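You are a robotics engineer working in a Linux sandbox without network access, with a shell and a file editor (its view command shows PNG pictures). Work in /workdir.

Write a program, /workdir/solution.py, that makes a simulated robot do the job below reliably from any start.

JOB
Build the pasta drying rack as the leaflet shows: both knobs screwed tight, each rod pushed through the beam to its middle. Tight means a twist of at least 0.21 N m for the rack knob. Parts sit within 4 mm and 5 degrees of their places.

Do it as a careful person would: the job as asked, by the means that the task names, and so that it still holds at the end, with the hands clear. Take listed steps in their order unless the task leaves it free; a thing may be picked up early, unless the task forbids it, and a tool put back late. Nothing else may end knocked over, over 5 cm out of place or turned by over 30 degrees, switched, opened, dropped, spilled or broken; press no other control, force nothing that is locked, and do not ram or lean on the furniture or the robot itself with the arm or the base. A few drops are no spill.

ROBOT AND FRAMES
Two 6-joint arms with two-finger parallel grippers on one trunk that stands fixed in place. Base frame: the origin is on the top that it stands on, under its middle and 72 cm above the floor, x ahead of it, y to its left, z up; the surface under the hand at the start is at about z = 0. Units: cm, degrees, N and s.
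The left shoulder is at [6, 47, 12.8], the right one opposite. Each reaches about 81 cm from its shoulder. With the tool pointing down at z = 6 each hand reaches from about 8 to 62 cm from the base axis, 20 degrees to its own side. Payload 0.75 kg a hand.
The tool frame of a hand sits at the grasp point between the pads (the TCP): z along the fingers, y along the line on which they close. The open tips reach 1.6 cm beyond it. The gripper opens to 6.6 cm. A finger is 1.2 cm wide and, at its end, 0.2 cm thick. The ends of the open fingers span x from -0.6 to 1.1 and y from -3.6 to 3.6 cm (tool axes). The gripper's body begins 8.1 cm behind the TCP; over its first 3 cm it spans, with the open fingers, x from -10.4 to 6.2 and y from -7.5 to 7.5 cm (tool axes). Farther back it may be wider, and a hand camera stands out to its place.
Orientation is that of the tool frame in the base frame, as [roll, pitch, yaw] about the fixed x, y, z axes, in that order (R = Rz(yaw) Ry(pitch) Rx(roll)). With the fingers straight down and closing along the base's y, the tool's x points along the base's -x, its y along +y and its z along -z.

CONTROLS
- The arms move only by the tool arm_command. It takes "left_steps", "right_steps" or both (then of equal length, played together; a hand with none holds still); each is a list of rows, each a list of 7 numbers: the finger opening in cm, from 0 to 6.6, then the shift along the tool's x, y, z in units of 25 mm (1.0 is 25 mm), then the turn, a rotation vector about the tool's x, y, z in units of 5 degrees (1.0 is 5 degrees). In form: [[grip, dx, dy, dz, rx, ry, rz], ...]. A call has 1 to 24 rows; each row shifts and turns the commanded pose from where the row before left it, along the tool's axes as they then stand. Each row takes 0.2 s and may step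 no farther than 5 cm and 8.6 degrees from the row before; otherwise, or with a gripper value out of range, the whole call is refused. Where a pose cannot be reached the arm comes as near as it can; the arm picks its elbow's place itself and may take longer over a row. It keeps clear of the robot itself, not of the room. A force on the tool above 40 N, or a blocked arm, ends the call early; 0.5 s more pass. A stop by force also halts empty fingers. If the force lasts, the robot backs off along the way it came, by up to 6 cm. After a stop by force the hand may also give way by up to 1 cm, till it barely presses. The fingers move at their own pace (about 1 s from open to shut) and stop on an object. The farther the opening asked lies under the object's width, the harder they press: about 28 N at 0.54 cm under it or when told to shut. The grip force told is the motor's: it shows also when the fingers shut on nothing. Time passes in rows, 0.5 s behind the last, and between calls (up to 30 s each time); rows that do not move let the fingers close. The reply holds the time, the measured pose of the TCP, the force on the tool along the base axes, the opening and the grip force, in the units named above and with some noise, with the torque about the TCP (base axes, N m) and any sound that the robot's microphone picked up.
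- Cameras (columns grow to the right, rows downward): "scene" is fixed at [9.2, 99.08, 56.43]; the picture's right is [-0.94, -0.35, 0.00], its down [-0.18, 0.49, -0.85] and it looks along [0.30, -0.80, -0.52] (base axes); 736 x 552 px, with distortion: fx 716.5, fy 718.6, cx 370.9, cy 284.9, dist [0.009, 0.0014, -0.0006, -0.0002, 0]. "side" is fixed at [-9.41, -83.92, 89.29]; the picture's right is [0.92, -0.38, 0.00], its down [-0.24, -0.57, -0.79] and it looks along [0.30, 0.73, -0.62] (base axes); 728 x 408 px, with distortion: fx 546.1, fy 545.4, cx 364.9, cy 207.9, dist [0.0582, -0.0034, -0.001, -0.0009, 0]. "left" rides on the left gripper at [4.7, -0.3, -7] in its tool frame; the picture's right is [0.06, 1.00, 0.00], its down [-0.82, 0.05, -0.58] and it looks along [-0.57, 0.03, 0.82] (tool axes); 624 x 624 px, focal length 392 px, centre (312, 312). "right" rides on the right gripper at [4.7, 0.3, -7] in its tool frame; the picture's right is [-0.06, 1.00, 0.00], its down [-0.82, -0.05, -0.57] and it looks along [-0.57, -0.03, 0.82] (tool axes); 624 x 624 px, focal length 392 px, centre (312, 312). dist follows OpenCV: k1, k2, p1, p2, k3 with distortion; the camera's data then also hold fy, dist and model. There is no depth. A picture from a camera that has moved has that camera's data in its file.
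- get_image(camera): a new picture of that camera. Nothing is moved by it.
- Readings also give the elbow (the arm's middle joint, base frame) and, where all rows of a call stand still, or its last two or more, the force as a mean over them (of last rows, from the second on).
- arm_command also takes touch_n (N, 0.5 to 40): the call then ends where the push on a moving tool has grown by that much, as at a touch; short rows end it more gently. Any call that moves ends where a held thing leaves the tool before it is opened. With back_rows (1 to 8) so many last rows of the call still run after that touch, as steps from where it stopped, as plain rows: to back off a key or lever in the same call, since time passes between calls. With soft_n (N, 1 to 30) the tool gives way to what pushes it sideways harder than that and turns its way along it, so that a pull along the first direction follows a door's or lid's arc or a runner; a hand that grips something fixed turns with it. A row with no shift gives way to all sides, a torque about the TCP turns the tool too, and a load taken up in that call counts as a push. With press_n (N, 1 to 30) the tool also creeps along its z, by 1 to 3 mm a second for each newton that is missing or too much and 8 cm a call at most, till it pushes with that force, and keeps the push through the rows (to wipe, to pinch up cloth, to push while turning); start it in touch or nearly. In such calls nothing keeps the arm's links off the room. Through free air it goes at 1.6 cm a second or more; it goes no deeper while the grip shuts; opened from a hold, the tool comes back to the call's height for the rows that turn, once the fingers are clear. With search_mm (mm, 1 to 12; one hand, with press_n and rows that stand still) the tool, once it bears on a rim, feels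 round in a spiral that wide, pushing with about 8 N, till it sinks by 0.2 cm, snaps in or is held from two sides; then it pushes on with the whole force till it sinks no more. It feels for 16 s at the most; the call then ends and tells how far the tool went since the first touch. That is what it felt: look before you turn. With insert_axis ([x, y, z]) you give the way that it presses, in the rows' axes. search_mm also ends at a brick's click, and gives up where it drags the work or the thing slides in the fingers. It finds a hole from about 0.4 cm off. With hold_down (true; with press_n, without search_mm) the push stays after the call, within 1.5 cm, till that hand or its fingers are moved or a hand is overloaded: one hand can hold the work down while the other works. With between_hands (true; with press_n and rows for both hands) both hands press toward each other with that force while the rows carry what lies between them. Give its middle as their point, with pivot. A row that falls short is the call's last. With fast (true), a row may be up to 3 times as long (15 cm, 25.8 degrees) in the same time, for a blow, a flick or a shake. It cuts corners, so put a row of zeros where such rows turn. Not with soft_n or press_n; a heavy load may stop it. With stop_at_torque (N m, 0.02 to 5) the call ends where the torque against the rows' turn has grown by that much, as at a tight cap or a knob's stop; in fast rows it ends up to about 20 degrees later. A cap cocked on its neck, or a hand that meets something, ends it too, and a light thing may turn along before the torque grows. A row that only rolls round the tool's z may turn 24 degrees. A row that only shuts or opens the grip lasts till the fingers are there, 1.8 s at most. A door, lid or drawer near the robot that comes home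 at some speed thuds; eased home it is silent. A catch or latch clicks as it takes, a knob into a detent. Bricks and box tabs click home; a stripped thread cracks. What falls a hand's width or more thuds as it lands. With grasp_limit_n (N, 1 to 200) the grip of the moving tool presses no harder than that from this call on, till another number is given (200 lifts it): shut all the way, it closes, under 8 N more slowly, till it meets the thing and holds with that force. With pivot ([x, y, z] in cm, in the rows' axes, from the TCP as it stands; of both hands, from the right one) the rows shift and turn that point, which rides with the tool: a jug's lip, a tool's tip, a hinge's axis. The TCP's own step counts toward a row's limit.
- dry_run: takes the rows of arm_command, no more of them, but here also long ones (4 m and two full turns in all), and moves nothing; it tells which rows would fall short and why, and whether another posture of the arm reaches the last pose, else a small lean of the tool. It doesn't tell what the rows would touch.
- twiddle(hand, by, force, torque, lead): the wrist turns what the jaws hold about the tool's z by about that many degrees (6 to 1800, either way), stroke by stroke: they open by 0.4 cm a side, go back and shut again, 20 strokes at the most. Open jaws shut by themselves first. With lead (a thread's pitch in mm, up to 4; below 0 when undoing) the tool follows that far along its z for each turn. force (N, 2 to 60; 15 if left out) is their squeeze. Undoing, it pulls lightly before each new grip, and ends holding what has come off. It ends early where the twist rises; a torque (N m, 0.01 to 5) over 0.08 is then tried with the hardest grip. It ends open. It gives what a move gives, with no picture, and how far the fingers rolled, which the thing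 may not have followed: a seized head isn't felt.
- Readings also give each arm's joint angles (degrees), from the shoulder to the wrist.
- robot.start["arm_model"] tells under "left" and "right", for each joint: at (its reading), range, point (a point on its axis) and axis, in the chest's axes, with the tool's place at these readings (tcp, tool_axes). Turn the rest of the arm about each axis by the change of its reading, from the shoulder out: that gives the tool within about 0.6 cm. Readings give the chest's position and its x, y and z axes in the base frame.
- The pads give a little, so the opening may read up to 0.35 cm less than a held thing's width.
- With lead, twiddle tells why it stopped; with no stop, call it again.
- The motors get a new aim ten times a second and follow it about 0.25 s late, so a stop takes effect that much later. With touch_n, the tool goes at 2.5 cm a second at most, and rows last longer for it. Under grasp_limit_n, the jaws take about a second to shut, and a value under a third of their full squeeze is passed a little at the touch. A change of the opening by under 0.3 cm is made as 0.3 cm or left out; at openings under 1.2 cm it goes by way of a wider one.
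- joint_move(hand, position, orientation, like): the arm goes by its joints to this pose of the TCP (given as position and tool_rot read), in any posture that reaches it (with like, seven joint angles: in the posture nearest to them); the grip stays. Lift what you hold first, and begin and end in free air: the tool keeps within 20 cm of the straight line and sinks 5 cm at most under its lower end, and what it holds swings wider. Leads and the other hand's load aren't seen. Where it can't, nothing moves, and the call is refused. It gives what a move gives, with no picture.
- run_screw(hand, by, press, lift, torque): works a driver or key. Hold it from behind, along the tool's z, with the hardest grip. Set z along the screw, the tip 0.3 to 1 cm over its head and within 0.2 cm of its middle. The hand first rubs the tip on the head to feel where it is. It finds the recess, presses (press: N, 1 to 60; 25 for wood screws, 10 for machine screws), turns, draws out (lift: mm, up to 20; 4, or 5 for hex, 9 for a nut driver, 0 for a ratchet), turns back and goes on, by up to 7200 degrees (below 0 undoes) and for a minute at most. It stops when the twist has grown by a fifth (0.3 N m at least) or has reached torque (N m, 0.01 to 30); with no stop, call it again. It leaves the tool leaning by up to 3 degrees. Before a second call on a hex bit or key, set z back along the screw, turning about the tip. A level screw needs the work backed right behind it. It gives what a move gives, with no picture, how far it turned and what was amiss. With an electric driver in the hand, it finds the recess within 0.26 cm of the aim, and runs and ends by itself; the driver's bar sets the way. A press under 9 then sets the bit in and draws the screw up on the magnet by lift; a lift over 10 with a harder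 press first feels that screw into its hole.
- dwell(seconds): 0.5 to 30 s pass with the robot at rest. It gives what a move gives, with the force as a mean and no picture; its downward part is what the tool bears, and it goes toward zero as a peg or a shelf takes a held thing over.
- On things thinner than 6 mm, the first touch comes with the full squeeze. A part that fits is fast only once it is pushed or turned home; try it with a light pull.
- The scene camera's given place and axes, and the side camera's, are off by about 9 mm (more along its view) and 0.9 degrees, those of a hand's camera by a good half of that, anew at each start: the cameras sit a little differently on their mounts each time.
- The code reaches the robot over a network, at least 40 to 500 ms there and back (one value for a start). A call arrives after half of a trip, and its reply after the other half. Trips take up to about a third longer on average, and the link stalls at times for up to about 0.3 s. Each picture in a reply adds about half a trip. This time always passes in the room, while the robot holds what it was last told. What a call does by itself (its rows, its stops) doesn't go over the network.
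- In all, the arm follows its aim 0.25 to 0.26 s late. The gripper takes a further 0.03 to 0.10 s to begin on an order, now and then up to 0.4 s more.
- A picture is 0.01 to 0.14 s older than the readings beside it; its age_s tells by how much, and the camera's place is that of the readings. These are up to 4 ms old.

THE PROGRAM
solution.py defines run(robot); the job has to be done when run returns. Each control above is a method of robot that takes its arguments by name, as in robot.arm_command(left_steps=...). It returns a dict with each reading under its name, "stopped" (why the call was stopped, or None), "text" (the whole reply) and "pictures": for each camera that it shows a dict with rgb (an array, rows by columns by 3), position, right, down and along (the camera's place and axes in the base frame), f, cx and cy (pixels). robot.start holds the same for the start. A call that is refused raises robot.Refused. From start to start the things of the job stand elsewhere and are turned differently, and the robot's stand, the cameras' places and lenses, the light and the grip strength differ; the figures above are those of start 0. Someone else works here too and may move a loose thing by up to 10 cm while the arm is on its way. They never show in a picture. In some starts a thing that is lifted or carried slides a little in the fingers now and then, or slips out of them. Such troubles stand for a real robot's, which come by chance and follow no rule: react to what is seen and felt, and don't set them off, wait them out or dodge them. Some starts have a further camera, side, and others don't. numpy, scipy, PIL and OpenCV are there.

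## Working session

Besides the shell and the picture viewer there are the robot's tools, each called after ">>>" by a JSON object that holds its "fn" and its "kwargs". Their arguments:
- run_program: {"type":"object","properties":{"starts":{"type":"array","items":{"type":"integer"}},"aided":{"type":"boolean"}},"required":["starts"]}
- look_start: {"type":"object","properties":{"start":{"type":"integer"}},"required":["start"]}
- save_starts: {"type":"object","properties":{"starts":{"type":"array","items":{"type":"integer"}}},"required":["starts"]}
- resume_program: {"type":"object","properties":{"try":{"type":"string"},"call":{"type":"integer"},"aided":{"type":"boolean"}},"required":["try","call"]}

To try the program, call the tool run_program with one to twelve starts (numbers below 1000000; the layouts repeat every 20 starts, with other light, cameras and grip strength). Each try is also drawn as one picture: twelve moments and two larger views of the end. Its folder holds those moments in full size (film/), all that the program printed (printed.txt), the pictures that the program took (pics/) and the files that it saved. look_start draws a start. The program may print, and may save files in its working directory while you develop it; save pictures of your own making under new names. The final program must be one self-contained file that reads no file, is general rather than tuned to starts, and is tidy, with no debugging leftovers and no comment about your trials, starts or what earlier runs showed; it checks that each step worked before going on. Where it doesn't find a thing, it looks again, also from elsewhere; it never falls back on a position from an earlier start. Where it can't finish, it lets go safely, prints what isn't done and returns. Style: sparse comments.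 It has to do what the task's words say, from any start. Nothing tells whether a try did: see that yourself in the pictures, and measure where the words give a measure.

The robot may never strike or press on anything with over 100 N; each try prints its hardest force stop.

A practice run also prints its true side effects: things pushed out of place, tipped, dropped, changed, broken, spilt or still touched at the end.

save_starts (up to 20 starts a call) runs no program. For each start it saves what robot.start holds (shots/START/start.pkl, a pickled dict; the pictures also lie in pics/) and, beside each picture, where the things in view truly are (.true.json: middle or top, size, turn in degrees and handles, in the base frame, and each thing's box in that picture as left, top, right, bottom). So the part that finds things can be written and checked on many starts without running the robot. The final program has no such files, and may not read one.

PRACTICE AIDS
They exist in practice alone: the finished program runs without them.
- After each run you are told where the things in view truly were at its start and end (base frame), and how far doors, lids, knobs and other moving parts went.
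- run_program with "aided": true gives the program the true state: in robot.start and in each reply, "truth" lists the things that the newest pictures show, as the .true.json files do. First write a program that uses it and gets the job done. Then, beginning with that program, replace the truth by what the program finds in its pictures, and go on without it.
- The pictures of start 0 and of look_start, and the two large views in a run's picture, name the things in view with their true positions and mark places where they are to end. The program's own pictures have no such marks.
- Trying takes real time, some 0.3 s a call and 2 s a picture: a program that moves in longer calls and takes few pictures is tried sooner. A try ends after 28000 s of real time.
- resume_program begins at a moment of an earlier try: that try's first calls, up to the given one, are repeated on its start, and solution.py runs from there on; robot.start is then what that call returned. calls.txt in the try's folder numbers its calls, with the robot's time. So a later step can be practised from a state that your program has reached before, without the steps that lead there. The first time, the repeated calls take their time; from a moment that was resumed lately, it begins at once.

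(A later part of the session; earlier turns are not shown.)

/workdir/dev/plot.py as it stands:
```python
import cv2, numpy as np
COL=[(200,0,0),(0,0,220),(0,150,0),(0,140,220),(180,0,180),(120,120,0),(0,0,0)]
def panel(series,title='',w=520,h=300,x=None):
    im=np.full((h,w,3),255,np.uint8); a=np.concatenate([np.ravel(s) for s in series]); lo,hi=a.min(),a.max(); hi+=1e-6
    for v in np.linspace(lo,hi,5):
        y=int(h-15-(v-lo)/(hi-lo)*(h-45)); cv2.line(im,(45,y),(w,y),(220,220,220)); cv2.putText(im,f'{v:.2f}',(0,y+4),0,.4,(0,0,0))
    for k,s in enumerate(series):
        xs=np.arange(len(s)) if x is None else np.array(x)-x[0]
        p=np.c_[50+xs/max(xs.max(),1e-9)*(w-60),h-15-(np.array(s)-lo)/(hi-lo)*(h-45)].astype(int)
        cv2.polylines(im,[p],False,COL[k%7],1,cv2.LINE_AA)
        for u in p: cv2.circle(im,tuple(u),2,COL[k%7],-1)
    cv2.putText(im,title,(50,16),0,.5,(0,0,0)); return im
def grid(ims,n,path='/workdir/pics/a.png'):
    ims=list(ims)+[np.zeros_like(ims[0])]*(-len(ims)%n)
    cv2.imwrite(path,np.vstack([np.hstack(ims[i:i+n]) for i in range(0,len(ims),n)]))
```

```bash
cd /workdir; cat src/e_cell.py
```

```text
# The cell: both arms, the room, and what every step needs

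WIDE = (20, 12, 8, 5, 3, 3)
HOMES = {"left": pose(DOWN, (24, 56, 30)), "right": pose(DOWN, (26, -26, 24))}
COUNTS = {"knob": 2, "beam": 1, "post": 2, "rod": 7}
OPENINGS = {"post": 4.2, "beam": 5.0, "knob": 5.0, "rod": 2.8}
WIDTHS = {"post": 2.13, "beam": 2.75, "knob": 2.87, "rod": 0.9}
SURVEY = [[(40, 50), (20, 50), (20, 22), (42, 20)], [(36, -4), (28, -22)]]


def on_table(part, spread=(1, 1, 0.05, 0.1, 0.1, 5)):
    return spread_about(shift(part.pose[:3, 3]), part, spread)


def in_fingers(part):
    return spread_about(part.holder.tool @ shift(Z), part, (0.4, 0.15, 0.4, 0.3, 4, 0.6))


def squared(part):
    """A held part's place once the pads have centred it and lie flat on it."""
    M = part.place
    if part.kind in ("rod", "knob"):
        k = 0 if part.kind == "rod" else 2
        M = pose(swing(DOWN[:, k], M[:3, k] * -np.sign(M[k, k])) @ DOWN, M[:3, 3])
    across = M[:3, np.argmax(np.abs(M[1, :3]))]
    M = about(Z, swing(across, Y * np.sign(across[1]))) @ M
    return shift(-M[1, 3] * Y) @ M


def lengthwise(axis, origin):
    """A frame with its x along the axis and its y level."""
    level = rot(heading(axis) * Z)
    return pose(swing(level[:, 0], axis) @ level, origin)


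def grasps(arm, part):
    """Tool poses for taking a part, the best first."""
    M = part.pose
    if part.kind == "post":
        for lean, skew in itertools.product((36, 28, 18), (0, 4, -4, 7, -7, 10, -10)):
            frame = lengthwise(M[:3, 2], apply(M, -4 * Z) + Z * (1 + abs(skew) / 50))
            yield frame @ pose(rot(skew / 2 * Z) @ rot(skew * X) @ rot(lean * Y) @ rot(180 * Z) @ DOWN)
    elif part.kind == "beam":
        for lean in (20, 12, 4):
            yield lengthwise(-M[:3, 1], M[:3, 3] + 0.7 * Z) @ pose(rot(-lean * Y) @ DOWN)
    elif part.kind == "knob":
        outward = heading(M[:3, 3] - arm.shoulder)
        for yaw in sorted(range(-180, 180, 20), key=abs):
            yield pose(rot((outward + yaw) * Z) @ DOWN, M[:3, 3] + 1.1 * Z)
    else:
        along, lean, side = (-3.5, 12, -1) if arm.name == "left" else (6.5, 0, 1)
        away = M[:3, 0] * np.sign(M[0, 0])
        for axis, roll, depth in itertools.product((away, -away), (0, 10, -10, 20, -20, 30, -30, -40), (0.6, 0.9, 1.15)):
            R = rot(side * roll * X) @ rot(-lean * Y) @ DOWN
            yield lengthwise(axis, M[:3, 3]) @ pose(R, along * X) @ shift(-depth * Z)


class Cell:
    def __init__(self, robot):
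        self.robot, self.reading = robot, robot.start
        self.arms = self.left, self.right = Arm(self, "left"), Arm(self, "right")
        self.room, self.base = Room(self.arms), None

    def call(self, name, **arguments):
        self.reading = getattr(self.robot, name)(**arguments)
        for arm in self.arms:
            arm.refresh()
        return self.reading

    def picture(self, camera):
        return self.robot.get_image(camera=camera)["pictures"][camera]

    def check_hold(self, arm):
        for part in self.room.load(arm):
            if arm.width < WIDTHS.get(part.kind, 2) - 0.5:
                part.hand_to(None)
                raise Trouble(f"the {part.kind} slipped out of the {arm.name} hand")

    def loose(self, kind):
        return [part for part in self.room.parts if part.kind == kind and not part.holder]

    def park(self, arm):
        if norm((arm.tool - HOMES[arm.name])[:3, 3]) > 3:
            self.room.travel(arm, HOMES[arm.name])

    def look_from(self, arm, tool, opening=None):
        arm.jaws(arm.grip if opening is None else opening)
        self.room.travel(arm, tool)
        self.call("dwell", seconds=0.5)
        return arm.look()

    def look_at(self, arm, target, distance, direction, stray=50):
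        return self.look_from(arm, self.room.vantage(arm, target, distance, direction, stray))

    def fit(self, views, spreads, **options):
        for view in views:
            view.pose = view.tool @ view.arm.mount
        return Fit(views, spreads, self.room.parts, **options)

    def sight_base(self, view):
        """Where the camera stood relative to the base, with the weights of that measurement."""
        start = view.pose
        bases = [self.base] * bool(self.base) + list(itertools.islice(candidates([view], "base", []), 1))
        for k, base in itertools.product(range(10), bases):
            view.pose = start @ twist(self.room.random.normal(size=6) * [0.3, 0.3, 1.5, 0.5, 0.5, 0.5] * (k > 1))
            fit = Fit([view], {base: FIXED, view: (2, 2, 1.5, 4, 4, 4)}, reaches=((10, 6, 3, 3), WIDE)[k % 2])
            if fit.share(base) > 0.87 and fit.doubt(view)[3:].max() < 1.6 and np.sum(fit.matched[base][:, 13] == SOCKET) > 8:
                self.base = self.base or base
                top = view.project(apply(base.pose, CORNERS * [4, 12, 0] * np.linspace(0, 1, 9)[:, None, None] + 1.3 * Z))
                hues = sample(view.hue, top)[(sample(view.free, top) > 0.99) & (sample(view.colour, top)[..., 0] < 235)]
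                if len(hues) > 10:
                    view.arm.wood_hue = np.median(hues)
                covariance = 2 * fit.covariance[view] + np.diag(np.square([0.01] * 3 + [0.02] * 3))
                return view, inv(base.pose) @ view.pose, np.linalg.cholesky(inv(covariance)).T
        note("  no sight", view.arm.name)
        return None

    def calibrate(self):
        """Both arms look at the base from postures far apart."""
        room, sightings, self.base = self.room, [], None
        room.fixtures["clutter"] = (shift(30, 0, 0), np.array([40, 90, 7]))
        self.park(self.right)
        for arm in self.arms:
            seen, direction = [], -Z + 0.5 * Y * (arm is self.right)
            for k in range(20):
                if not seen:
                    target = self.base.pose[:3, 3] if self.base else np.array([33, (22, 8, 36)[k % 3], 0])
                    tool = room.vantage(arm, target, 40 - k % 8, rot(8 * (k % 4) * (-1) ** k * Y) @ direction)
                else:
                    target = apply(self.base.pose, (-4 if arm is self.right else (-4, 4)[k % 2]) * Y)
                    postures = np.array([q for q, along in room.viewpoints(arm, target, (33, 26, 29)[k % 3], direction, 55)
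                                         if angle(along, -Z) < 52 and room.clearance(arm, q) > 4]).reshape(-1, 6)
                    if not len(postures):
                        continue
                    novelty = norm((postures[:, None] - seen) * [1.5, 1.5, 1.5, 1, 1, 0.4], axis=-1).min(1)
                    tool = arm.tool_at(postures[np.argsort(novelty)[len(novelty) * 9 // 10]])
                sighting = self.sight_base(self.look_from(arm, tool))
                if sighting:
                    sightings.append(sighting)
                    seen.append(arm.joints)
                    misses = calibrate(self.arms, sightings, self.base)
                    arm.calibrated = len(seen) > 2
                if len(seen) == (8 if arm is self.left else 6):
                    break
            else:
                raise Trouble(f"the {arm.name} camera does not make out the base")
            note(arm.name, misses.round(1), arm.bias, arm.wood_hue)
            self.park(arm)
            if np.sum(misses > 8) > 1:
                raise Trouble("the pictures of the base do not agree")
        room.parts = [self.base]

    def find(self, views, kind):
        """Adds the missing parts of a kind that the pictures show best."""
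        missing, found = COUNTS[kind] - sum(part.kind == kind for part in self.room.parts), []
        for part in candidates(views, kind, self.room.parts) if missing else ():
            share = self.fit(views, {part: on_table(part)}, reaches=(8, 5, 3, 3)).share(part)
            if share > 0.68 and all(norm((part.pose - other.pose)[:3, 3]) > 0.9 for _, other in found):
                found.append((share, part))
            if sum(share > 0.85 for share, _ in found) == missing:
                break
        for share, part in sorted(found, key=lambda entry: -entry[0])[:missing]:
            if kind == "post":
                ends = [part, Part(kind, part.pose @ pose(rot(180 * X)))]
                part = max(ends, key=lambda post: stud_contrast(views, post, self.room.parts))
            self.room.parts.append(part)
            note("  found", kind, share, part.pose[:3, 3])
        return len(found) >= missing

    def survey(self):
        """Finds all loose parts anew."""
        room, views = self.room, []
        room.fixtures["clutter"] = (shift(30, 0, 0), np.array([40, 90, 7]))
        for stray in (0, 6, 10):
            for arm, targets in zip(self.arms, SURVEY):
                arm.jaws(6.6)
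                for target in targets + stray * room.random.uniform(-1, 1, (len(targets), 2)):
                    views.append(self.look_at(arm, np.r_[target, 0], 42 - stray, -Z, 25 + 3 * stray))
                self.park(arm)
            room.parts = [part for part in room.parts if part is self.base or part.holder]
            if self.find_base(views) and all([self.find(views, kind) for kind in COUNTS]):
                break
        del room.fixtures["clutter"]

    def find_base(self, views):
        for guess in itertools.chain([self.base], candidates(views, "base", [])):
            self.base.pose = guess.pose
            if self.fit(views, {self.base: on_table(self.base)}).share(self.base) > 0.7:
                return True
        raise Trouble("the base is not to be seen")

    def locate(self, view, part, spread):
        before = part.pose
        for reaches in ((8, 5, 3, 3), WIDE):
            fit = self.fit([view], {part: on_table(part, spread)}, reaches=reaches)
            note("  locate", part.kind, fit.share(part), len(fit.matched[part]), (part.pose - before)[:3, 3])
            if fit.share(part) > 0.7:
                return
            part.pose = before
        raise Trouble(f"the {part.kind} is not where it was")

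    def grasp_for(self, arm, part):
        for grasp in grasps(arm, part):
            way = [grasp @ shift(-back * Z) for back in (5, 3, 1.5, 0)]
            if self.room.fits(arm, way + [shift(6 * Z) @ grasp], 0.1, OPENINGS[part.kind], [part]):
                return grasp
        return None

    def pick(self, arm, part):
        """Takes a part from where it lies, or from the other hand."""
        giver, opening = part.holder, OPENINGS[part.kind]
        arm.jaws(6.6)
        spread = (0.6, 0.6, 0.6, 2, 2, 2) if giver else (1, 1, 0.05, 0.1, 0.1, 5)
        self.locate(self.look_at(arm, part.pose[:3, 3], 26, -Z), part, spread)
        grasp = self.grasp_for(arm, part)
        if grasp is None:
            raise Trouble(f"there is no room to take the {part.kind}")
        before = part.pose
        view = self.look_from(arm, grasp @ shift(-5 * Z), opening)
        self.locate(view, part, np.minimum(spread, (0.2, 0.2, 0.2, 0.5, 0.5, 0.5)))
        grasp = part.pose @ inv(before) @ grasp
        blocked = arm.move(grasp @ shift(-0.6 * Z), 0.8) or arm.move(grasp, 0.3, rest=1)
        note("  grasp off", untwist(inv(grasp) @ arm.tool))
        if not blocked and norm((arm.tool - grasp)[:3, 3]) < 0.45:
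            arm.jaws(0)
        if abs(arm.width - WIDTHS[part.kind]) > 0.3:
            arm.jaws(opening)
            arm.move(grasp @ shift(-5 * Z), free=False)
            raise Trouble(f"missed the {part.kind}")
        if giver:
            self.let_go(part, arm)
        part.hand_to(arm)
        part.place = squared(part)
        if giver:
            self.park(giver)
        else:
            part.origin = part.pose
            arm.move(shift(6 * Z) @ arm.tool)

    def in_hand(self, part, view):
        """Measures how a held part sits between the pads."""
        M = part.place = squared(part)
        for pitch in (0, 5, -5, 10, -10, 16, -16, 23, -23):
            part.place = about(Z, rot(pitch * Y)) @ M
            fit = self.fit([view], {part: in_fingers(part)}, reaches=WIDE)
            note("  in hand", part.kind, pitch, fit.share(part), len(fit.matched[part]), untwist(inv(M) @ part.place))
            if fit.share(part) > 0.75:
                return
        part.place = M
        raise Trouble(f"cannot see how the {part.kind} sits in the hand")

    def let_go(self, part, holder):
        arm = part.holder
        part.hand_to(holder)
        arm.jaws(OPENINGS.get(part.kind, OPENINGS["post"]))
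        arm.move(arm.tool @ shift(-5 * Z), 1.0)

    def put_back(self, part):
        arm, tool = part.holder, part.origin @ inv(part.place)
        self.room.travel(arm, shift(5 * Z) @ tool)
        arm.move(shift(0.1 * Z) @ tool, 0.5, free=False)
        self.let_go(part, None)
```

```bash
cd /workdir; cat src/f_job.py; cat solution.py; cat dev/lab.py
```

```text
# The job. Heights are above the middle of the base.

POST_HEIGHT = 1.3 - SOCKET_DEPTH + POST_LENGTH / 2
BEAM_HEIGHT = POST_HEIGHT + POST_LENGTH / 2 + 1.4
KNOB_SEAT = 2.6
SCREWING_REACH = 45.5


class Job(Cell):
    def __init__(self, robot):
        super().__init__(robot)
        self.posts, self.beam, self.knobs, self.rods = {}, None, {}, {}

    def fetch(self, kind):
        """The left hand takes a loose part; a rod beyond its reach comes by way of the right hand."""
        for arm in self.arms[:1 + (kind == "rod")]:
            for part in sorted(self.loose(kind), key=lambda part: -part.pose[1, 3]):
                if self.grasp_for(arm, part) is not None:
                    self.pick(arm, part)
                    if arm is self.right:
                        self.offer(part)
                        self.pick(self.left, part)
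                    return part
        raise Trouble(f"there is no {kind} that can be taken")

    def offer(self, rod):
        """The right hand holds a rod where the left can take it."""
        room, right = self.room, self.right
        joints, tool = right.joints, right.tool
        for k in range(400):
            middle = np.array([26, 0, 14]) + room.random.normal(size=3) * [4, 5, 3] * k / 100
            offered = pose(rot(room.random.normal() * k / 8 * Z) @ rot(room.random.uniform(55, 75) * X), middle) @ inv(rod.place)
            if room.fits(right, [offered, offered @ shift(-5 * Z)], 3):
                right.joints, right.tool = right.posture(offered), offered
                grasp = self.grasp_for(self.left, rod)
                roomy = grasp is not None and room.fits(self.left, [grasp], 2, skip=[rod])
                right.joints, right.tool = joints, tool
                if roomy:
                    room.travel(right, offered)
                    return self.in_hand(rod, right.look())
        raise Trouble("there is no room to hand a rod over")

    def sight_rack(self, views):
        """Measures the base and then the beam, which sways with the posts."""
        base, beam = self.base, self.beam
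        base.pose = before = pose(rot(heading(base.pose[:3, 0]) * Z), (*base.pose[:2, 3], 1.3))
        if beam:
            beam.place = shift(BEAM_HEIGHT * Z)
        fit = self.fit(views, {base: (0.5, 0.5, 0.1, 0.1, 0.1, 2)})
        note("  rack", fit.share(base), len(fit.matched[base]), untwist(inv(before) @ base.pose))
        if beam:
            fit = self.fit(views, {beam: (0.3, 0.2, 0.08, 0.15, 0.5, 0.6)})
            note("  beam", fit.share(beam), len(fit.matched[beam]), untwist(shift(-BEAM_HEIGHT * Z) @ beam.place))
        if fit.share(beam or base) < 0.65:
            base.pose = before
            raise Trouble("the rack is not where it was")

    def set_post(self, side):
        arm, room, base = self.left, self.room, self.base
        post = self.fetch("post")

        def socket(turn):
            return base.pose @ pose(rot(turn * Z), (0, side * SOCKET_Y, 1.3))

        def holding(turn, *foot):
            return socket(turn) @ shift(foot) @ shift(POST_LENGTH / 2 * Z) @ inv(post.place)

        looks = ((-6, -5, 4), (-6, 5, 4), (2.2, 0, 2.5))
        turns = [turn for turn in (-90, 0, 90, 180)
                 if room.fits(arm, [holding(turn, *foot) for foot in looks + ((0, 0, -1.4),)], 0.5, skip=[post])]
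        if not turns:
            raise Trouble("there is no way to the socket")
        turn = turns[0]
        room.travel(arm, holding(turn, *looks[0]))
        for _ in range(4):
            views = []
            for foot in looks:
                arm.move(holding(turn, *foot), rest=2)
                views.append(arm.look())
                self.in_hand(post, views[-1])
            self.sight_rack(views)
            hover = holding(turn, -0.05, 0, 0.5)
            arm.move(hover, 0.5)
            arm.settle(hover, apply(post.place, -POST_LENGTH / 2 * Z), 0.1, 3)
            for z in (0.2, -0.2, -0.5, -0.8, -1.2):
                arm.move(holding(turn, -0.05, 0, z), 0.1, free=z > 0)
                foot = apply(inv(socket(turn)) @ post.pose, -POST_LENGTH / 2 * Z)
                if foot[2] > z + 0.55:
                    break
            note("  foot", foot)
            if foot[2] < -0.6:
                break
            arm.move(shift(2.5 * Z) @ arm.tool, 0.3, free=False)
        else:
            raise Trouble("the post does not go in")
        post.hand_to(base)
        post.place = shift(0, side * SOCKET_Y, POST_HEIGHT)
        self.posts[side] = post
        arm.jaws(3.0)
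        arm.jaws(5.0)
        arm.move(arm.tool @ shift(-5 * Z))

    def draw_near(self):
        """Slides the base till the left hand can reach down on both studs."""
        arm, room, base, post = self.left, self.room, self.base, self.posts[1]

        def distance(M):
            return norm((apply(M, -SOCKET_Y * Y) - arm.shoulder)[:2])

        def clear(way):
            balls = [moved(part.pose, part_balls(part)) for part in room.parts if part is not base and not part.holder]
            return min(box_distance(base.pose @ shift(s * way), base.half, np.vstack(balls)).min() for s in (0.3, 0.6, 1))

        def grip(turn, M):
            return M @ pose(rot(turn * Z) @ rot(-58 * Y) @ rot(180 * Z) @ DOWN, (0, SOCKET_Y, 6.2))

        if distance(base.pose) < SCREWING_REACH + 1.5:
            return
        ways = [next(way for way in np.outer(np.arange(1, 60, 0.5), rot(bend * Z) @ Y)
                     if distance(base.pose @ shift(way)) < SCREWING_REACH) for bend in (0, 6, -6, 12, -12, 18, 26)]
        way = max(ways, key=lambda way: min(clear(way), 1.0))
        for turn in (-90, 0, 90):
            tools = [grip(turn, base.pose @ shift(s * way)) for s in np.linspace(0, 1, 5)]
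            if room.fits(arm, [tools[0] @ shift(-5 * Z)] + tools + [tools[-1] @ shift(-5 * Z)], 0.3, 5.0, [post]):
                break
        else:
            raise Trouble("the base cannot be drawn nearer")
        note("  slide", way, clear(way), turn)
        self.sight_rack([self.look_from(arm, tools[0] @ shift(-5 * Z), 5.0)])
        arm.move(grip(turn, base.pose), 0.8, rest=1)
        arm.jaws(0)
        base.hand_to(arm)
        arm.move(grip(turn, base.pose @ shift(way + 0.7 * unit(way))), 0.4, free=False)
        self.let_go(base, None)
        self.sight_rack([self.look_at(arm, base.pose[:3, 3], 38, -Z)])

    def set_beam(self):
        arm, room, base = self.left, self.room, self.base
        arm.jaws(6.6)
        views = [self.look_at(arm, apply(base.pose, (0, side * 9, 12)), 30, base.pose[:3, :3] @ (0.8, -side * 0.2, -1), 30)
                 for side in (1, -1)]
        self.sight_rack(views)
        for post in self.posts.values():
            before = post.pose
            fit = self.fit(views, {post: spread_about(post.pose @ shift(-10 * Z), post, (0.05, 0.05, 0.3, 0.7, 0.7, 2))})
            note("  post", fit.share(post), untwist(inv(before) @ post.pose), fit.doubt(post))
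        beam = self.fetch("beam")

        def seat():
            a, b = (apply(self.posts[side].pose, (POST_LENGTH / 2 + STUD_LENGTH) * Z) for side in (-1, 1))
            return pose(rot((heading(b - a) - 90) * Z), (*(a + b)[:2] / 2, base.pose[2, 3] + BEAM_HEIGHT))

        def holding(lift):
            return seat() @ shift(lift * Z) @ inv(beam.place)

        def watch():
            views = [self.right.look(), arm.look()]
            before = beam.place
            fit = self.fit(views, {beam: in_fingers(beam), base: FIXED, views[0]: (0.5,) * 3 + (1,) * 3}, reaches=WIDE)
            note("  watch", fit.share(beam), fit.share(self.posts[-1]), untwist(inv(before) @ beam.place), fit.doubt(beam))
            return untwist(inv(seat()) @ beam.pose)

        room.travel(arm, holding(STUD_LENGTH + 2))
        self.right.jaws(6.6)
        room.travel(self.right, room.vantage(self.right, apply(seat(), -8 * Y), 26, seat()[:3, :3] @ (1, 0.4, -0.2), 35))
        self.call("dwell", seconds=0.5)
        for _ in range(4):
            watch()
            arm.move(holding(STUD_LENGTH + 0.7), 0.4, rest=2)
            watch()
            arm.settle(holding(STUD_LENGTH + 0.4), within=0.06)
            arm.move(holding(STUD_LENGTH - 1.3), 0.15, free=False)
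            off = watch()
            note("  beam off", off)
            if off[2] < STUD_LENGTH - 0.7 and abs(off[3]) < 1.5:
                break
            arm.move(holding(STUD_LENGTH + 1.5), 0.3, free=False)
        else:
            raise Trouble("the beam does not go over the studs")
        arm.move(holding(0.2), 0.15, free=False)
        self.let_go(beam, base)
        self.beam = beam
        for side, post in self.posts.items():
            post.place = shift(0, side * SOCKET_Y, POST_HEIGHT)
        self.sight_rack([self.right.look(), arm.look()])
        self.park(self.right)

    def screw_knob(self, side):
        arm, beam = self.left, self.beam
        knob = self.fetch("knob")

        def over(height, roll, held):
            """The tool points down with its last joint at roll; the held point is above the knob's seat."""
            point = apply(beam.pose, (0, side * SOCKET_Y, KNOB_SEAT + height))
            q = arm.posture(pose(DOWN, point + Z), -360)
            if q is None:
                raise Trouble("the stud is out of reach")
            R = arm.tool_at([*q[:5], roll])[:3, :3]
            return pose(R, point - R @ held)

        def regrip(height, roll):
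            arm.jaws(4.0)
            arm.roll(roll - arm.joints[5], 20)
            arm.move(over(height, roll, Z), 0.3, rest=1)
            arm.jaws(0)
            if abs(arm.width - WIDTHS["knob"]) > 0.3:
                raise Trouble("the knob is not on its stud")

        views = [self.look_from(arm, over(3.5, roll, Z)) for roll in (-50, -140)]
        self.in_hand(knob, views[-1])
        self.sight_rack(views)
        held = knob.place[:3, 3]
        arm.move(over(1.6, -140, held), 0.4)
        arm.settle(over(1.5, -140, held), held)
        arm.move(over(0.4, -140, held), 0.1, free=False)
        note("  knob at", apply(inv(beam.pose), knob.pose[:3, 3]))
        arm.trace([over(0.45, roll, held) for roll in range(-132, 141, 8)], free=False)
        knob.hand_to(beam)
        knob.place = shift(0, side * SOCKET_Y, KNOB_SEAT)
        idle = []
        for stroke in range(12):
            regrip(max(0.6 - 0.08 * stroke, 0), -140)
            if not arm.roll(280, 12, stop_at_torque=0.08):
                idle.append(arm.torque)
                continue
            regrip(0, -100)
            twists = [0]
            while len(twists) < 25 and twists[-1] < 0.37:
                arm.roll(3, 3)
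                twists.append(abs(arm.torque - np.median(idle or [0])))
            note("  stroke", stroke, np.array(idle), np.array(twists))
            if max(twists) > 0.3:
                break
        else:
            raise Trouble("the knob does not get tight")
        self.knobs[side] = knob
        arm.jaws(4.5)
        arm.move(shift(5 * Z) @ arm.tool)

    def push_rod(self, y):
        arm, room, beam = self.left, self.room, self.beam
        rod = self.fetch("rod")
        depth = ROD_LENGTH / 2 + 1.4

        def holding(roll, *tip):
            return beam.pose @ pose(rot(roll * X), (-1.4, y, 0)) @ shift(tip) @ shift(-ROD_LENGTH / 2 * X) @ inv(rod.place)

        rolls = []
        for roll in range(-20, 51, 10):
            tools = [holding(roll, x, 0, 0) for x in np.linspace(-4, depth, 16)]
            if room.fits(arm, tools + [tools[-1] @ shift(-5 * Z)], 0.2, OPENINGS["rod"], [rod]):
                joint_speed = np.abs(np.diff([arm.posture(tool) for tool in tools], axis=0)).max()
                rolls.append((joint_speed + abs(roll) / 10, roll))
        if not rolls:
            raise Trouble("there is no way to the hole")
        roll = min(rolls)[1]
        note("  roll", roll, min(rolls)[0] - abs(roll) / 10)
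        room.travel(arm, holding(roll, -4, 0, -1))
        for _ in range(4):
            for tip in ((-2.5, 0, -1), (-0.8, 0, -0.8)):
                arm.move(holding(roll, *tip), 0.5, rest=2)
                view = arm.look()
                self.in_hand(rod, view)
                self.sight_rack([view])
            hover = holding(roll, -0.5, 0, 0)
            arm.move(hover, 0.3)
            arm.settle(hover, apply(rod.place, ROD_LENGTH / 2 * X), 0.06)
            arm.move(holding(roll, 2.2, 0, 0), 0.15, free=False, rest=1)
            if not self.rack_gives_way(arm.look()):
                break
            arm.move(holding(roll, -2.5, 0, 0), 0.15, free=False)
        else:
            raise Trouble("the rod does not go into its hole")
        for x in np.linspace(4, depth, 5):
            arm.move(holding(roll, x, 0, 0), 0.3, free=False)
        arm.settle(holding(roll, depth, 0, 0), within=0.1, tries=2)
        self.let_go(rod, beam)
        rod.place = shift(y * Y)
        self.rods[y] = rod

    def rack_gives_way(self, view):
        """Whether the beam has been pushed back, as by a rod that missed its hole."""
        beam, place, options = self.beam, self.beam.place, []
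        for push in (0, 0.7, 1.4, 2.1):
            beam.place = about(np.array([5.5, 0, -1.3]), rot(np.degrees(push / BEAM_HEIGHT) * Y)) @ place
            fit = self.fit([view], {beam: (0.4, 0.2, 0.1, 0.2, 0.5, 1)}, reaches=(8, 5, 3, 3))
            options.append((len(fit.matched[beam]), (beam.place - place)[0, 3]))
        beam.place = place
        note("  gives", np.array(options).ravel())
        return max(options)[1] > 1.3

    def rod_offsets(self):
        """How far each rod stands beyond its middle."""
        arm, beam = self.left, self.beam
        arm.jaws(6.6)
        views = [self.look_at(arm, apply(beam.pose, y * Y), 24, (0.1, -0.4, -1), 30) for y in (6, -6)]
        self.sight_rack(views)
        offsets = {}
        for y, rod in self.rods.items():
            rod.place = shift(y * Y)
            fit = self.fit(views, {rod: (1, 0.05, 0.05, 0.1, 1, 1)}, reaches=WIDE)
            offsets[y] = rod.place[0, 3]
            note("  rod", y, fit.share(rod), untwist(rod.place), fit.doubt(rod)[0])
        return offsets

    def steps(self):
        yield "calibration", self.calibrate
        yield "finding the parts", self.prepare
        for side, name in ((-1, "right"), (1, "left")):
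            yield f"the {name} post", lambda: self.set_post(side)
        yield "bringing the base within reach", self.draw_near
        yield "the beam", self.set_beam
        for side, name in ((-1, "right"), (1, "left")):
            yield f"the {name} knob", lambda: self.screw_knob(side)
        for number, y in enumerate(HOLE_YS[::-1], 1):
            yield f"rod {number}", lambda: self.push_rod(y)
        yield "centring the rods", self.rod_offsets

    def prepare(self):
        self.survey()
        rods, beams = self.loose("rod"), self.loose("beam")
        if len(self.room.parts) <= sum(COUNTS.values()):
            raise Trouble("not all parts are to be seen")
        ends = np.vstack([apply(rod.pose, [ROD_LENGTH / 2 * X, -ROD_LENGTH / 2 * X]) for rod in rods])
        back = max(beams[0].pose[0, 3] + 5, 47)
        studs = [apply(post.pose, (POST_LENGTH / 2 + STUD_LENGTH) * Z) for post in self.loose("post")]
        left = min([100] + [stud[1] - 3 for stud in studs if stud[0] > back + 2])
        self.room.set_bounds(back, left, np.mean(sorted(ends[:, 1])[:2]) - 4.5)
        middle = np.mean([rod.pose[:3, 3] for rod in rods], 0)
        self.room.fixtures["rest"] = (pose(rods[0].pose[:3, :3], (*middle[:2], 0)), np.array([8.7, 13.5, 0.4]))
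import sys,time; sys.path.insert(0,'/workdir/dev')
from lab import *
def run(robot):
    t0=time.time(); c=Job(Counted(robot)); hook(c)
    try:
        for k,(name,step) in enumerate(c.steps()):
            print('##',name); step(); seen(c); checkpoint(c,f'c{k}')
        for a in c.arms: c.park(a)
    except Trouble as e: print('TROUBLE',e)
    finally: unhook(); print(time.time()-t0,time.process_time())
import glob, pickle, os, sys
exec(compile(''.join(open(f).read() for f in sorted(glob.glob('/workdir/src/[a-y]_*.py'))),'/tmp/all.py','exec'))
open('/tmp/all.py','w').write(''.join(open(f).read() for f in sorted(glob.glob('/workdir/src/[a-y]_*.py'))))
np.set_printoptions(suppress=True,linewidth=160,precision=2)
def note(*a): print(*[round(float(x),2) if isinstance(x,(float,np.floating)) else x for x in a])
class Counted:
    def __init__(s,robot,n=0): s.r=robot; s.n=n; s.start=robot.start; s.Refused=robot.Refused; s.last=None
    def __getattr__(s,name):
        def f(**kw):
            out=getattr(s.r,name)(**kw); s.n+=1; s.last=out
            if out.get('stopped'): print('STOPPED',name,out['stopped'][:110])
            return out
        return f
def checkpoint(job,name):
    job.call('dwell',seconds=0.5); r=job.robot; job.robot=None
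    pickle.dump((job,r.n),open(name+'.pkl','wb')); job.robot=r; print('== checkpoint',name,'call',r.n,'t',job.reading['t'])
def restore(robot,path):
    job,n=pickle.load(open('/workdir/runs/'+path+'.pkl','rb')); job.robot=Counted(robot,n); job.reading=robot.start
    for a in job.arms: a.refresh()
    return job
CAM=np.array([4.7,0,-7])
def aimed(target,dist,yaw,pitch,roll=0,off=15):
    R=rot([0,0,yaw])@rot([0,pitch,0])@rot([roll,0,0])@DOWN
    return pose(R,np.array(target)-dist*R@rot(-off*Y)@Z-R@CAM)
def overlay(view,parts,name=None,mask=True):
    im=view.rgb[:,:,::-1].copy()
    if mask: im[cv2.morphologyEx(view.free,cv2.MORPH_GRADIENT,np.ones((2,2)))>0]=(255,0,255)
    for p in parts:
        if p.outline is None: continue
        P,_,ok=contour(p.outline,apply(inv(p.pose),view.pose[:3,3])); W=apply(p.pose,P[ok])
        W=W[apply(inv(view.pose),W)[:,2]>1]
        for u in view.project(W): cv2.circle(im,tuple(int(a) for a in np.clip(u*16,-1e5,1e5)),10,(0,255,0),-1,cv2.LINE_AA,4)
    if name: cv2.imwrite(name,im)
    return im
def truth(r,name): return [t for t in r.get('truth',[]) if name in t['name']]
def tr(c,*names):
    for n in names:
        for t in truth(c.robot.last,n): print('   truth',t['name'],t['centre'],t['yaw'],t['tilt'],t['foot_top_z'])
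def extra(c): return [l for l in c.reading['text'].split('\n') if not l.startswith(('left','right','t:','chest'))]
def rd(c,a,tag=''): print(tag,'tcp',a.tool[:3,3],'F',a.force,'tq',c.reading[a.name+'_wrist_torque'],'w',a.width,a.squeeze,extra(c))
def loadcal(c,f):
    cal,B=pickle.load(open(f,'rb'))
    for a,(b,m,o) in zip(c.arms,cal): a.bias,a.mount,a.offset,a.calibrated=b,m,o,True; a.refresh()
    return Part('base',B)
def from_truth(c,T,off):
    c.posts=[];c.knobs=[];c.rods=[]
    for t in T:
        p=np.array(t['centre'])+off; R=rot(Z*((t['yaw']+180)%180-90)); n=t['name']
        if n=='rack post': c.posts.append(Part('post',pose(R@rot(Y*90),p)@shift(0,0,-1.95)))
        if n=='drilled beam': c.beam=Part('beam',pose(R,p))
        if n=='rack knob': c.knobs.append(Part('knob',pose(None,p)))
        if n=='drying rod': c.rods.append(Part('rod',pose(R,p)))
    c.room.parts=[c.base,c.beam]+c.posts+c.knobs+c.rods
    c.room.fixtures['leaflet']=(pose(rot(-45*Y),[c.beam.pose[0,3]+5,0,0])@shift(0,0,-30),np.array([60,100,30]))
def resync(c,a):
    T=a.tool_at(a.read_joints,0)
    c.call('joint_move',hand=a.name,position=T[:3,3].round(4).tolist(),orientation=Rotation.from_matrix(T[:3,:3]).as_euler('xyz',degrees=True).round(4).tolist()); a.command=T
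def keep(view):
    return dict(arm=view.arm.name,joints=view.joints,pose=view.pose,png=cv2.imencode('.png',view.rgb)[1],width=view.width,tool=view.tool,hue=view.arm.wood_hue)
class Dummy: pass
def revive(d):
    a=Dummy(); a.name=d['arm']; a.read_joints=d['joints']; a.tool=d['tool']; a.width=d['width']; a.mount=inv(d['tool'])@d['pose']; a.calibrated=d.get('cal',True); a.wood_hue=d.get('hue',.52)
    v=View(a,dict(rgb=cv2.imdecode(d['png'],1),f=392.,cx=312.,cy=312.)); return v
def views_of(run): return [revive(d) for d in pickle.load(open(f'/workdir/runs/{run}/views.pkl','rb'))]
def marked(view,parts,others=(),reach=3):
    im=view.rgb[:,:,::-1].copy()
    im[cv2.morphologyEx(view.free,cv2.MORPH_GRADIENT,np.ones((2,2)))>0]=(255,0,255)
    for p in parts:
        P,_,ok=contour(p.outline,apply(inv(p.pose),view.pose[:3,3])); W=apply(p.pose,P[ok]); W=W[apply(inv(view.pose),W)[:,2]>1]
        for u in view.project(W): cv2.circle(im,tuple(int(a) for a in np.clip(u*16,-1e5,1e5)),12,(255,0,0),-1,cv2.LINE_AA,4)
        rows,t,n=view.edges_of(p,list(dict.fromkeys([*parts,*others])),reach)[:3]
        if len(rows):
            e=misfit(view,p,rows,t,n)[0]
            for u,x in zip(t,e): cv2.circle(im,tuple(int(a) for a in u*16),16,(0,255,0) if abs(x)<1 else (0,0,255),-1,cv2.LINE_AA,4)
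    return im
def final_views(run):
    c,_=pickle.load(open(f'/workdir/runs/{run}/cal.pkl','rb')); out=[]
    for d in pickle.load(open(f'/workdir/runs/{run}/views.pkl','rb')):
        a=c.left if d['arm']=='left' else c.right
        d.setdefault('hue',{'1':(.41,.42),'4':(.46,.48),'6':(.46,.48),'9':(.49,.46),'13':(.46,.4),'14':(.48,.48)}[run.split('start')[1]][d['arm']=='right']); d['tool']=a.tool_at(d['joints']+a.bias); d['pose']=d['tool']@a.mount; out.append(revive(d))
    return c,out
LOG={'views':[],'fits':[],'c':None}
def note(*a): print('f%d'%len(LOG['fits']),*[round(float(x),2) if isinstance(x,(float,np.floating)) else x for x in a])
def hook(c):
    LOG['c']=c; look=Arm.look; fit=Cell.fit
    def logged(a):
        v=look(a); v.index=len(LOG['views']); d=keep(v); d['call']=c.robot.n; d['truth']=c.robot.last.get('truth'); d['mount']=a.mount; LOG['views'].append(d); return v
    def fitted(s,views,spreads,**k):
        f=fit(s,views,spreads,**k); ps=list(dict.fromkeys([p for p in spreads if isinstance(p,Part)]+s.room.parts))
        LOG['fits'].append([(v.index,[(p.kind,v.relative(p),p in spreads or p.holder in spreads) for p in ps]) for v in views]); return f
    Arm.look=logged; Cell.fit=fitted
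def unhook():
    pickle.dump(LOG['views'],open('views.pkl','wb')); pickle.dump(LOG['fits'],open('fits.pkl','wb'))
def seen(c,*names):
    T=LOG['views'][-1]['truth'] or []
    out=[(t['name'].split()[-1],t['centre'],t['yaw'],t['tilt']) for t in T if t['centre'][2]>5 and t['centre'][1]>-15 and 'leaflet' not in t['name'] or 'rack base' in t['name']]
    if out: print('   truth',*['%s%s y%d t%d'%o for o in out])
```

```bash
cd /workdir; cat runs/034_start0/printed.txt | cut -c1-220 | tail -130; sed -n 495,515p runs/034_start0/calls.txt | cut -c1-200; cat dev/f.py dev/mock.py
```

```text
f24   found rod 0.92 [ 35.95 -13.37   1.71]
f24   found rod 0.9 [ 34.92 -17.29   1.7 ]
f27   found knob 0.93 [18.38 19.17  1.16]
f27   found knob 0.93 [14.93 33.26  1.15]
f28   found beam 0.99 [48.98 23.08  1.39]
f42   found post 1.0 [38.41 53.88  1.06]
f42   found post 0.8 [33.99 44.4   1.07]
f49   found rod 0.95 [36.68 -1.39  1.67]
f49   found rod 0.94 [ 34.8  -21.28   1.68]
f49   found rod 0.94 [35.62 -5.31  1.68]
f49   found rod 0.94 [35.79 -9.34  1.69]
f49   found rod 0.94 [ 33.92 -25.22   1.67]
f49   found rod 0.93 [ 35.93 -13.37   1.7 ]
f49   found rod 0.92 [ 34.92 -17.29   1.69]
   truth base[34.4, 22.9, 1.3] y-83 t0
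== checkpoint c1 call 106 t 259.3
## the right post
f50   locate post 1.0 117 [ 0.02 -0.03 -0.01]
f51   locate post 1.0 77 [-0.05  0.07 -0.03]
f51   grasp off [ 0.02 -0.   -0.01 -0.06 -0.    0.4 ]
f52   in hand post 0 0.98 53 [ 0.01  0.02 -0.08 -0.16 -0.18  0.07]
f53   in hand post 0 1.0 53 [ 0.01  0.02 -0.02 -0.15 -0.01  0.08]
f54   in hand post 0 0.96 50 [-0.    0.02  0.02 -0.14  0.01  0.07]
f55   rack 1.0 130 [-0.02 -0.02  0.04 -0.01  0.02  0.02]
f55   foot [ 0.01  0.02 -0.96]
   truth base[34.4, 22.9, 1.3] y-83 t0 post[36.4, 6.9, 18.2] y-172 t1
== checkpoint c2 call 139 t 314.2
## the left post
f56   locate post 1.0 110 [ 0.02 -0.03 -0.02]
f57   locate post 1.0 75 [-0.09  0.05 -0.01]
f57   grasp off [ 0.02 -0.06 -0.06 -0.05  0.06 -0.32]
f58   in hand post 0 0.88 37 [ 0.3   0.05  0.23 -0.88  2.51  0.43]
f59   in hand post 0 1.0 43 [-0.57  0.02 -0.36 -0.78 -3.54  0.36]
f60   in hand post 0 0.94 44 [-0.01  0.01 -0.15 -0.65 -0.2   0.34]
f61   rack 1.0 132 [ 0.04  0.02  0.   -0.01 -0.   -0.04]
f61   foot [ 0.04  0.04 -1.03]
   truth base[34.4, 22.9, 1.3] y-82 t0 post[36.2, 9.0, 13.5] y-173 t0 post[33.0, 34.2, 18.4] y-173 t1
== checkpoint c3 call 169 t 364.5
## bringing the base within reach
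f61   slide [0.  4.5 0. ] 4.4 -90
f62   rack 0.98 125 [ 0.02  0.    0.01 -0.03  0.03  0.  ]
f63   rack 0.93 148 [ 0.2  -0.08 -0.07 -0.02  0.05  0.52]
   truth base[33.7, 27.6, 1.3] y-83 t0 post[35.4, 13.7, 13.5] y-173 t0 post[31.9, 41.5, 13.5] y-173 t0
== checkpoint c4 call 182 t 387.4
## the beam
f64   rack 0.98 377 [-0.   -0.03 -0.01  0.03  0.01  0.05]
f65   post 0.92 [ 0.03 -0.01  0.01  0.    0.06  0.26] [0.04 0.03 0.08 0.09 0.18 0.91]
f66   post 0.88 [ 0.    0.02 -0.    0.01  0.02 -0.39] [0.06 0.03 0.09 0.11 0.31 1.02]
f67   locate beam 1.0 158 [-0.   -0.03 -0.01]
f68   locate beam 1.0 122 [-0.03 -0.08 -0.03]
f68   grasp off [-0.19 -0.05 -0.1  -0.69 -0.14  0.26]
f69   watch 0.93 0.9 [-0.01  0.19 -0.26 -0.85 -0.03  0.06] [0.01 0.02 0.01 0.06 0.24 0.04]
f70   watch 0.88 0.91 [-0.    0.01  0.   -0.04  0.09 -0.01] [0.01 0.02 0.01 0.06 0.24 0.03]
f71   watch 0.92 0.91 [-0.    0.02  0.    0.03  0.03  0.01] [0.01 0.03 0.01 0.07 0.26 0.04]
f71   beam off [-0.06  0.01  2.63 -0.04 -0.02 -0.32]
f72   rack 1.0 99 [ 0.01 -0.11  0.    0.03  0.13 -0.06]
f73   beam 0.92 317 [ 0.02  0.06 -0.    0.02  0.12 -0.02]
   truth base[33.7, 27.6, 1.3] y-83 t0 beam[33.7, 27.6, 23.9] y-83 t0 post[35.4, 13.7, 13.5] y-173 t0 post[31.9, 41.5, 13.5] y-173 t0
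== checkpoint c5 call 221 t 453.9
## the right knob
f74   locate knob 1.0 48 [-0.01  0.05  0.01]
f75   locate knob 0.98 48 [-0.05  0.05  0.01]
f75   grasp off [-0.08  0.14  0.    0.23  0.23 -0.49]
f76   in hand knob 0 1.0 32 [ 0.01 -0.01 -0.07  0.    0.74  0.  ]
f77   rack 1.0 250 [-0.01  0.09 -0.03 -0.01  0.14  0.04]
f78   beam 0.93 189 [-0.01  0.04  0.01  0.06  0.14 -0.12]
f78   knob at [ -0.   -13.96   3.2 ]
STOPPED arm_command stopped in row 20 (left hand): the torque grew by the amount asked; the commanded pose is now the measured one
STOPPED arm_command stopped in row 1 (left hand): the held thing left the tool; the commanded pose is now the measured one
f78   stroke 6 [-0.   -0.02 -0.06 -0.   -0.01 -0.01] [0.   0.22 0.27 0.35 0.32 0.33 0.21 0.09 0.12 0.18 0.21 0.07 0.05 0.11 0.07 0.02 0.12 0.06 0.02 0.03 0.   0.04 0.03 0.02 0.01]
   truth base[33.7, 27.6, 1.3] y-83 t0 beam[33.7, 27.6, 23.9] y-83 t0 post[35.4, 13.7, 13.5] y-173 t0 post[31.9, 41.5, 13.5] y-173 t0 knob[35.5, 13.6, 30.0] y178 t1
== checkpoint c6 call 310 t 627.5
## the left knob
f79   locate knob 1.0 48 [-0.04  0.03  0.01]
f80   locate knob 1.0 48 [-0.03  0.05  0.01]
f80   grasp off [ 0.01  0.03  0.13  0.11  0.32 -0.16]
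f81   in hand knob 0 1.0 33 [-0.02 -0.01 -0.08 -0.    1.12  0.  ]
f82   rack 1.0 55 [ 0.   -0.02 -0.04 -0.   -0.02 -0.2 ]
f83   beam 0.94 64 [ 0.01 -0.    0.01  0.    0.2   0.09]
f83   knob at [-0.02 13.96  3.11]
STOPPED arm_command stopped in row 18 (left hand): the torque grew by the amount asked; the commanded pose is now the measured one
f83   stroke 6 [-0.05 -0.03 -0.03 -0.03 -0.04  0.01] [0.   0.15 0.18 0.18 0.22 0.27 0.28 0.34 0.4 ]
   truth base[33.6, 27.6, 1.3] y-83 t0 beam[33.6, 27.6, 23.9] y-83 t0 post[35.3, 13.7, 13.5] y-173 t0 post[31.9, 41.5, 13.5] y-173 t0 knob[32.1, 41.5, 29.9] y-114 t1 knob[35.3, 13.7, 26.5] y157 t0
== checkpoint c7 call 386 t 791.6
## rod 1
f84   locate rod 1.0 120 [-0.02 -0.   -0.01]
f85   locate rod 1.0 116 [-0.04  0.07 -0.01]
f85   grasp off [-0.14  0.04 -0.11  0.01 -0.05 -0.36]
f85   roll 10 4.27
f86   in hand rod 0 0.95 89 [-0.04 -0.04  0.05  0.07  0.04 -0.45]
f87   rack 1.0 52 [ 0.04  0.02  0.01 -0.   -0.   -0.12]
f88   beam 0.76 35 [-0.03  0.08  0.01  0.   -0.01  0.02]
f89   in hand rod 0 0.95 89 [-0.03 -0.04  0.01  0.07 -0.03 -0.44]
f90   rack 1.0 50 [-0.04 -0.   -0.01 -0.   -0.    0.  ]
f91   beam 0.77 24 [-0.   -0.   -0.    0.    0.   -0.03]
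f95   gives [15.    0.03 15.    0.2   3.    1.57  1.    2.2 ]
   truth base[33.6, 27.6, 1.3] y-83 t0 beam[33.6, 27.7, 23.9] y-83 t0 post[35.3, 13.7, 13.5] y-174 t0 post[31.9, 41.5, 13.5] y-174 t0 rod[21.0, 37.1, 24.0] y-83 t1 knob[32.0, 41.5, 26.5] y-124 t0 knob[35.4, 13.7, 26.5] y
== checkpoint c8 call 423 t 860.5
## rod 2
f96   locate rod 1.0 123 [-0.12  0.07 -0.01]
f97   locate rod 0.99 115 [ 0.06  0.01 -0.  ]
f97   grasp off [ 0.06  0.05 -0.15 -0.05  0.1   0.14]
f97   roll 0 4.27
f98   in hand rod 0 1.0 94 [-0.02 -0.04  0.04  0.07 -0.07 -0.47]
f99   rack 1.0 83 [ 0.01  0.07  0.05  0.    0.02 -0.02]
f100   beam 0.68 34 [ 0.18  0.04 -0.01 -0.    0.18 -0.09]
f101   in hand rod 0 1.0 94 [ 0.07 -0.04 -0.    0.07  0.04 -0.45]
f102   rack 0.99 125 [0.02 0.01 0.04 0.07 0.02 0.09]
f103   beam 0.75 24 [ 0.19 -0.02 -0.01 -0.01  0.15 -0.07]
f107   gives [17.    0.03 18.    0.04  2.    1.52  0.    2.24]
   truth base[33.6, 27.6, 1.3] y-83 t0 beam[33.8, 27.7, 23.9] y-83 t1 post[35.4, 13.8, 13.5] y-174 t1 post[32.1, 41.5, 13.5] y-174 t1 rod[32.3, 38.4, 23.9] y-83 t5 rod[21.9, 33.5, 24.0] y-83 t11 knob[32.2, 41.5, 26.5] y-
== checkpoint c9 call 462 t 939.1
## rod 3
f108   locate rod 1.0 105 [-0.06  0.13 -0.01]
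f109   locate rod 0.97 111 [-0.01  0.05 -0.  ]
f109   grasp off [-0.02  0.04 -0.02  0.09 -0.32  0.06]
f109   roll 0 3.47
f110   in hand rod 0 1.0 93 [-0.08 -0.03  0.02  0.05  0.25 -0.31]
f111   rack 1.0 93 [-0.05 -0.03  0.04  0.02  0.01 -0.11]
f112   beam 0.71 30 [ 0.19  0.07 -0.   -0.    0.17 -0.05]
f113   in hand rod 0 0.98 92 [-0.03 -0.03  0.    0.05 -0.03 -0.32]
f114   rack 1.0 128 [0.03 0.02 0.04 0.02 0.01 0.07]
f115   beam 0.76 28 [ 0.19  0.06 -0.01 -0.    0.15 -0.05]
f119   gives [14.    0.02  1.    0.64  2.    1.48  1.    2.18]
   truth base[33.6, 27.6, 1.3] y-83 t0 beam[33.8, 27.7, 23.9] y-83 t1 post[35.4, 13.8, 13.5] y-174 t1 post[32.0, 41.5, 13.5] y-174 t1 rod[32.3, 38.4, 23.9] y-83 t7 rod[32.8, 34.9, 23.9] y-83 t11 rod[22.2, 29.9, 24.0] y-8
== checkpoint c10 call 500 t 1009.5
## rod 4
f120   locate rod 0.99 141 [-0.11  0.11 -0.04]
TROUBLE the left arm did not get to [ 31. -11.   7.]
955.5864670276642 33.03546163
495 1002.7 s arm_command
496 1004.0 s arm_command
497 1005.3 s arm_command
498 1006.4 s arm_command
499 1008.3 s arm_command
500 1009.5 s dwell
501 1010.8 s arm_command
502 1016.4 s arm_command
503 1017.5 s arm_command
504 1018.7 s dwell
505 1018.9 s get_image
506 1020.7 s arm_command
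507 1021.6 s arm_command
# usage: f.py RUN NCOLS SCALE fit[:view] | vN ...
import sys; sys.path.insert(0,'/workdir/dev')
from lab import *
from plot import grid
run=glob.glob('/workdir/runs/'+sys.argv[1]+'*')[0]; D=pickle.load(open(run+'/views.pkl','rb')); F=pickle.load(open(run+'/fits.pkl','rb')); ims=[]; sc=float(sys.argv[3])
for a in sys.argv[4:]:
    if a[0]=='v': items=[(int(a[1:]),[])]
    else:
        n,_,k=a.partition(':'); items=F[int(n)-1]; items=[items[int(k)]] if k else items
    for i,ps in items:
        v=revive(D[i]); parts=[Part(k,v.pose@M) for k,M,_ in ps]
        im=marked(v,[p for p,x in zip(parts,ps) if x[2]],parts)
        im=cv2.resize(im,None,fx=sc,fy=sc,interpolation=cv2.INTER_AREA); cv2.putText(im,'%s v%d c%d %s'%(a,i,D[i]['call'],D[i]['arm']),(4,14),0,.5,(255,255,0),1,cv2.LINE_AA); ims.append(im)
grid(ims,int(sys.argv[2]))
import sys,time; sys.path.insert(0,'/workdir/dev')
import lab
from lay import *
lab.note=lambda *a:None
class F:
    matched=type('D',(dict,),{'__missing__':lambda s,k:[0]})()
    def share(s,p): return 1
    def doubt(s,p): return np.zeros(6)
def setq(a,q): a.joints=np.array(q); a.tool=a.tool_at(q)
def drive(a,path,**k):
    c=a.cell; c.minslack=min(c.minslack,a.slack(path)); setq(a,path[-1])
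def jaws(a,o):
    a.grip=o; a.width=o
    if o==0:
        near=min((p for p in a.cell.room.parts if p.kind!='base'),key=lambda p:box_distance(p.pose,p.half,np.r_[apply(a.tool,Z),0])); a.width=WIDTHS[near.kind]
def roll(a,d,s,**k):
    setq(a,a.joints+[0,0,0,0,0,d]); a.torque=.5; return 'x' if k else None
Arm.drive=drive; Arm.jaws=jaws; Arm.look=lambda a:None; Arm.roll=roll
Cell.call=lambda *a,**k:None; Cell.fit=lambda *a,**k:F(); Job.rack_gives_way=lambda *a:False
def survey(c): pass
Cell.survey=survey
offer=Job.offer
def of(c,r): c.log.append('H'); offer(c,r); c.log.append(str(r.pose[:3,3].round().astype(int)))
Job.offer=of
def n(*a):
    if a[0].strip() in('roll','slide'): C.log.append(a[0].strip()[0]+' '.join(str(np.round(x,1)) for x in a[1:]))
lab.note=n
for s in (map(int,sys.argv[1:]) if sys.argv[1:] else range(20)):
    c,T=world(s); C=c; c.posts={}; c.knobs={}; c.rods={}; c.beam=None; c.log=[]; c.minslack=99; t0=time.time()
    for a in c.arms: setq(a,a.posture(HOMES[a.name]))
    if len([p for p in c.room.parts if p.kind=='rod'])<7: print(s,'few parts',len(c.room.parts))
    for name,step in list(itertools.islice(c.steps(),0)) or c.steps():
        if name=='calibration': continue
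        try: step()
        except Trouble as e: c.log.append(f'FAIL {name}: {e}'); break
    print(s,'%.0fs'%(time.time()-t0),'slack %.0f'%c.minslack,*c.log)
```

```bash
cd /workdir; python dev/f.py 034 2 1 88 91 95 100
```

```text
(no output)
```

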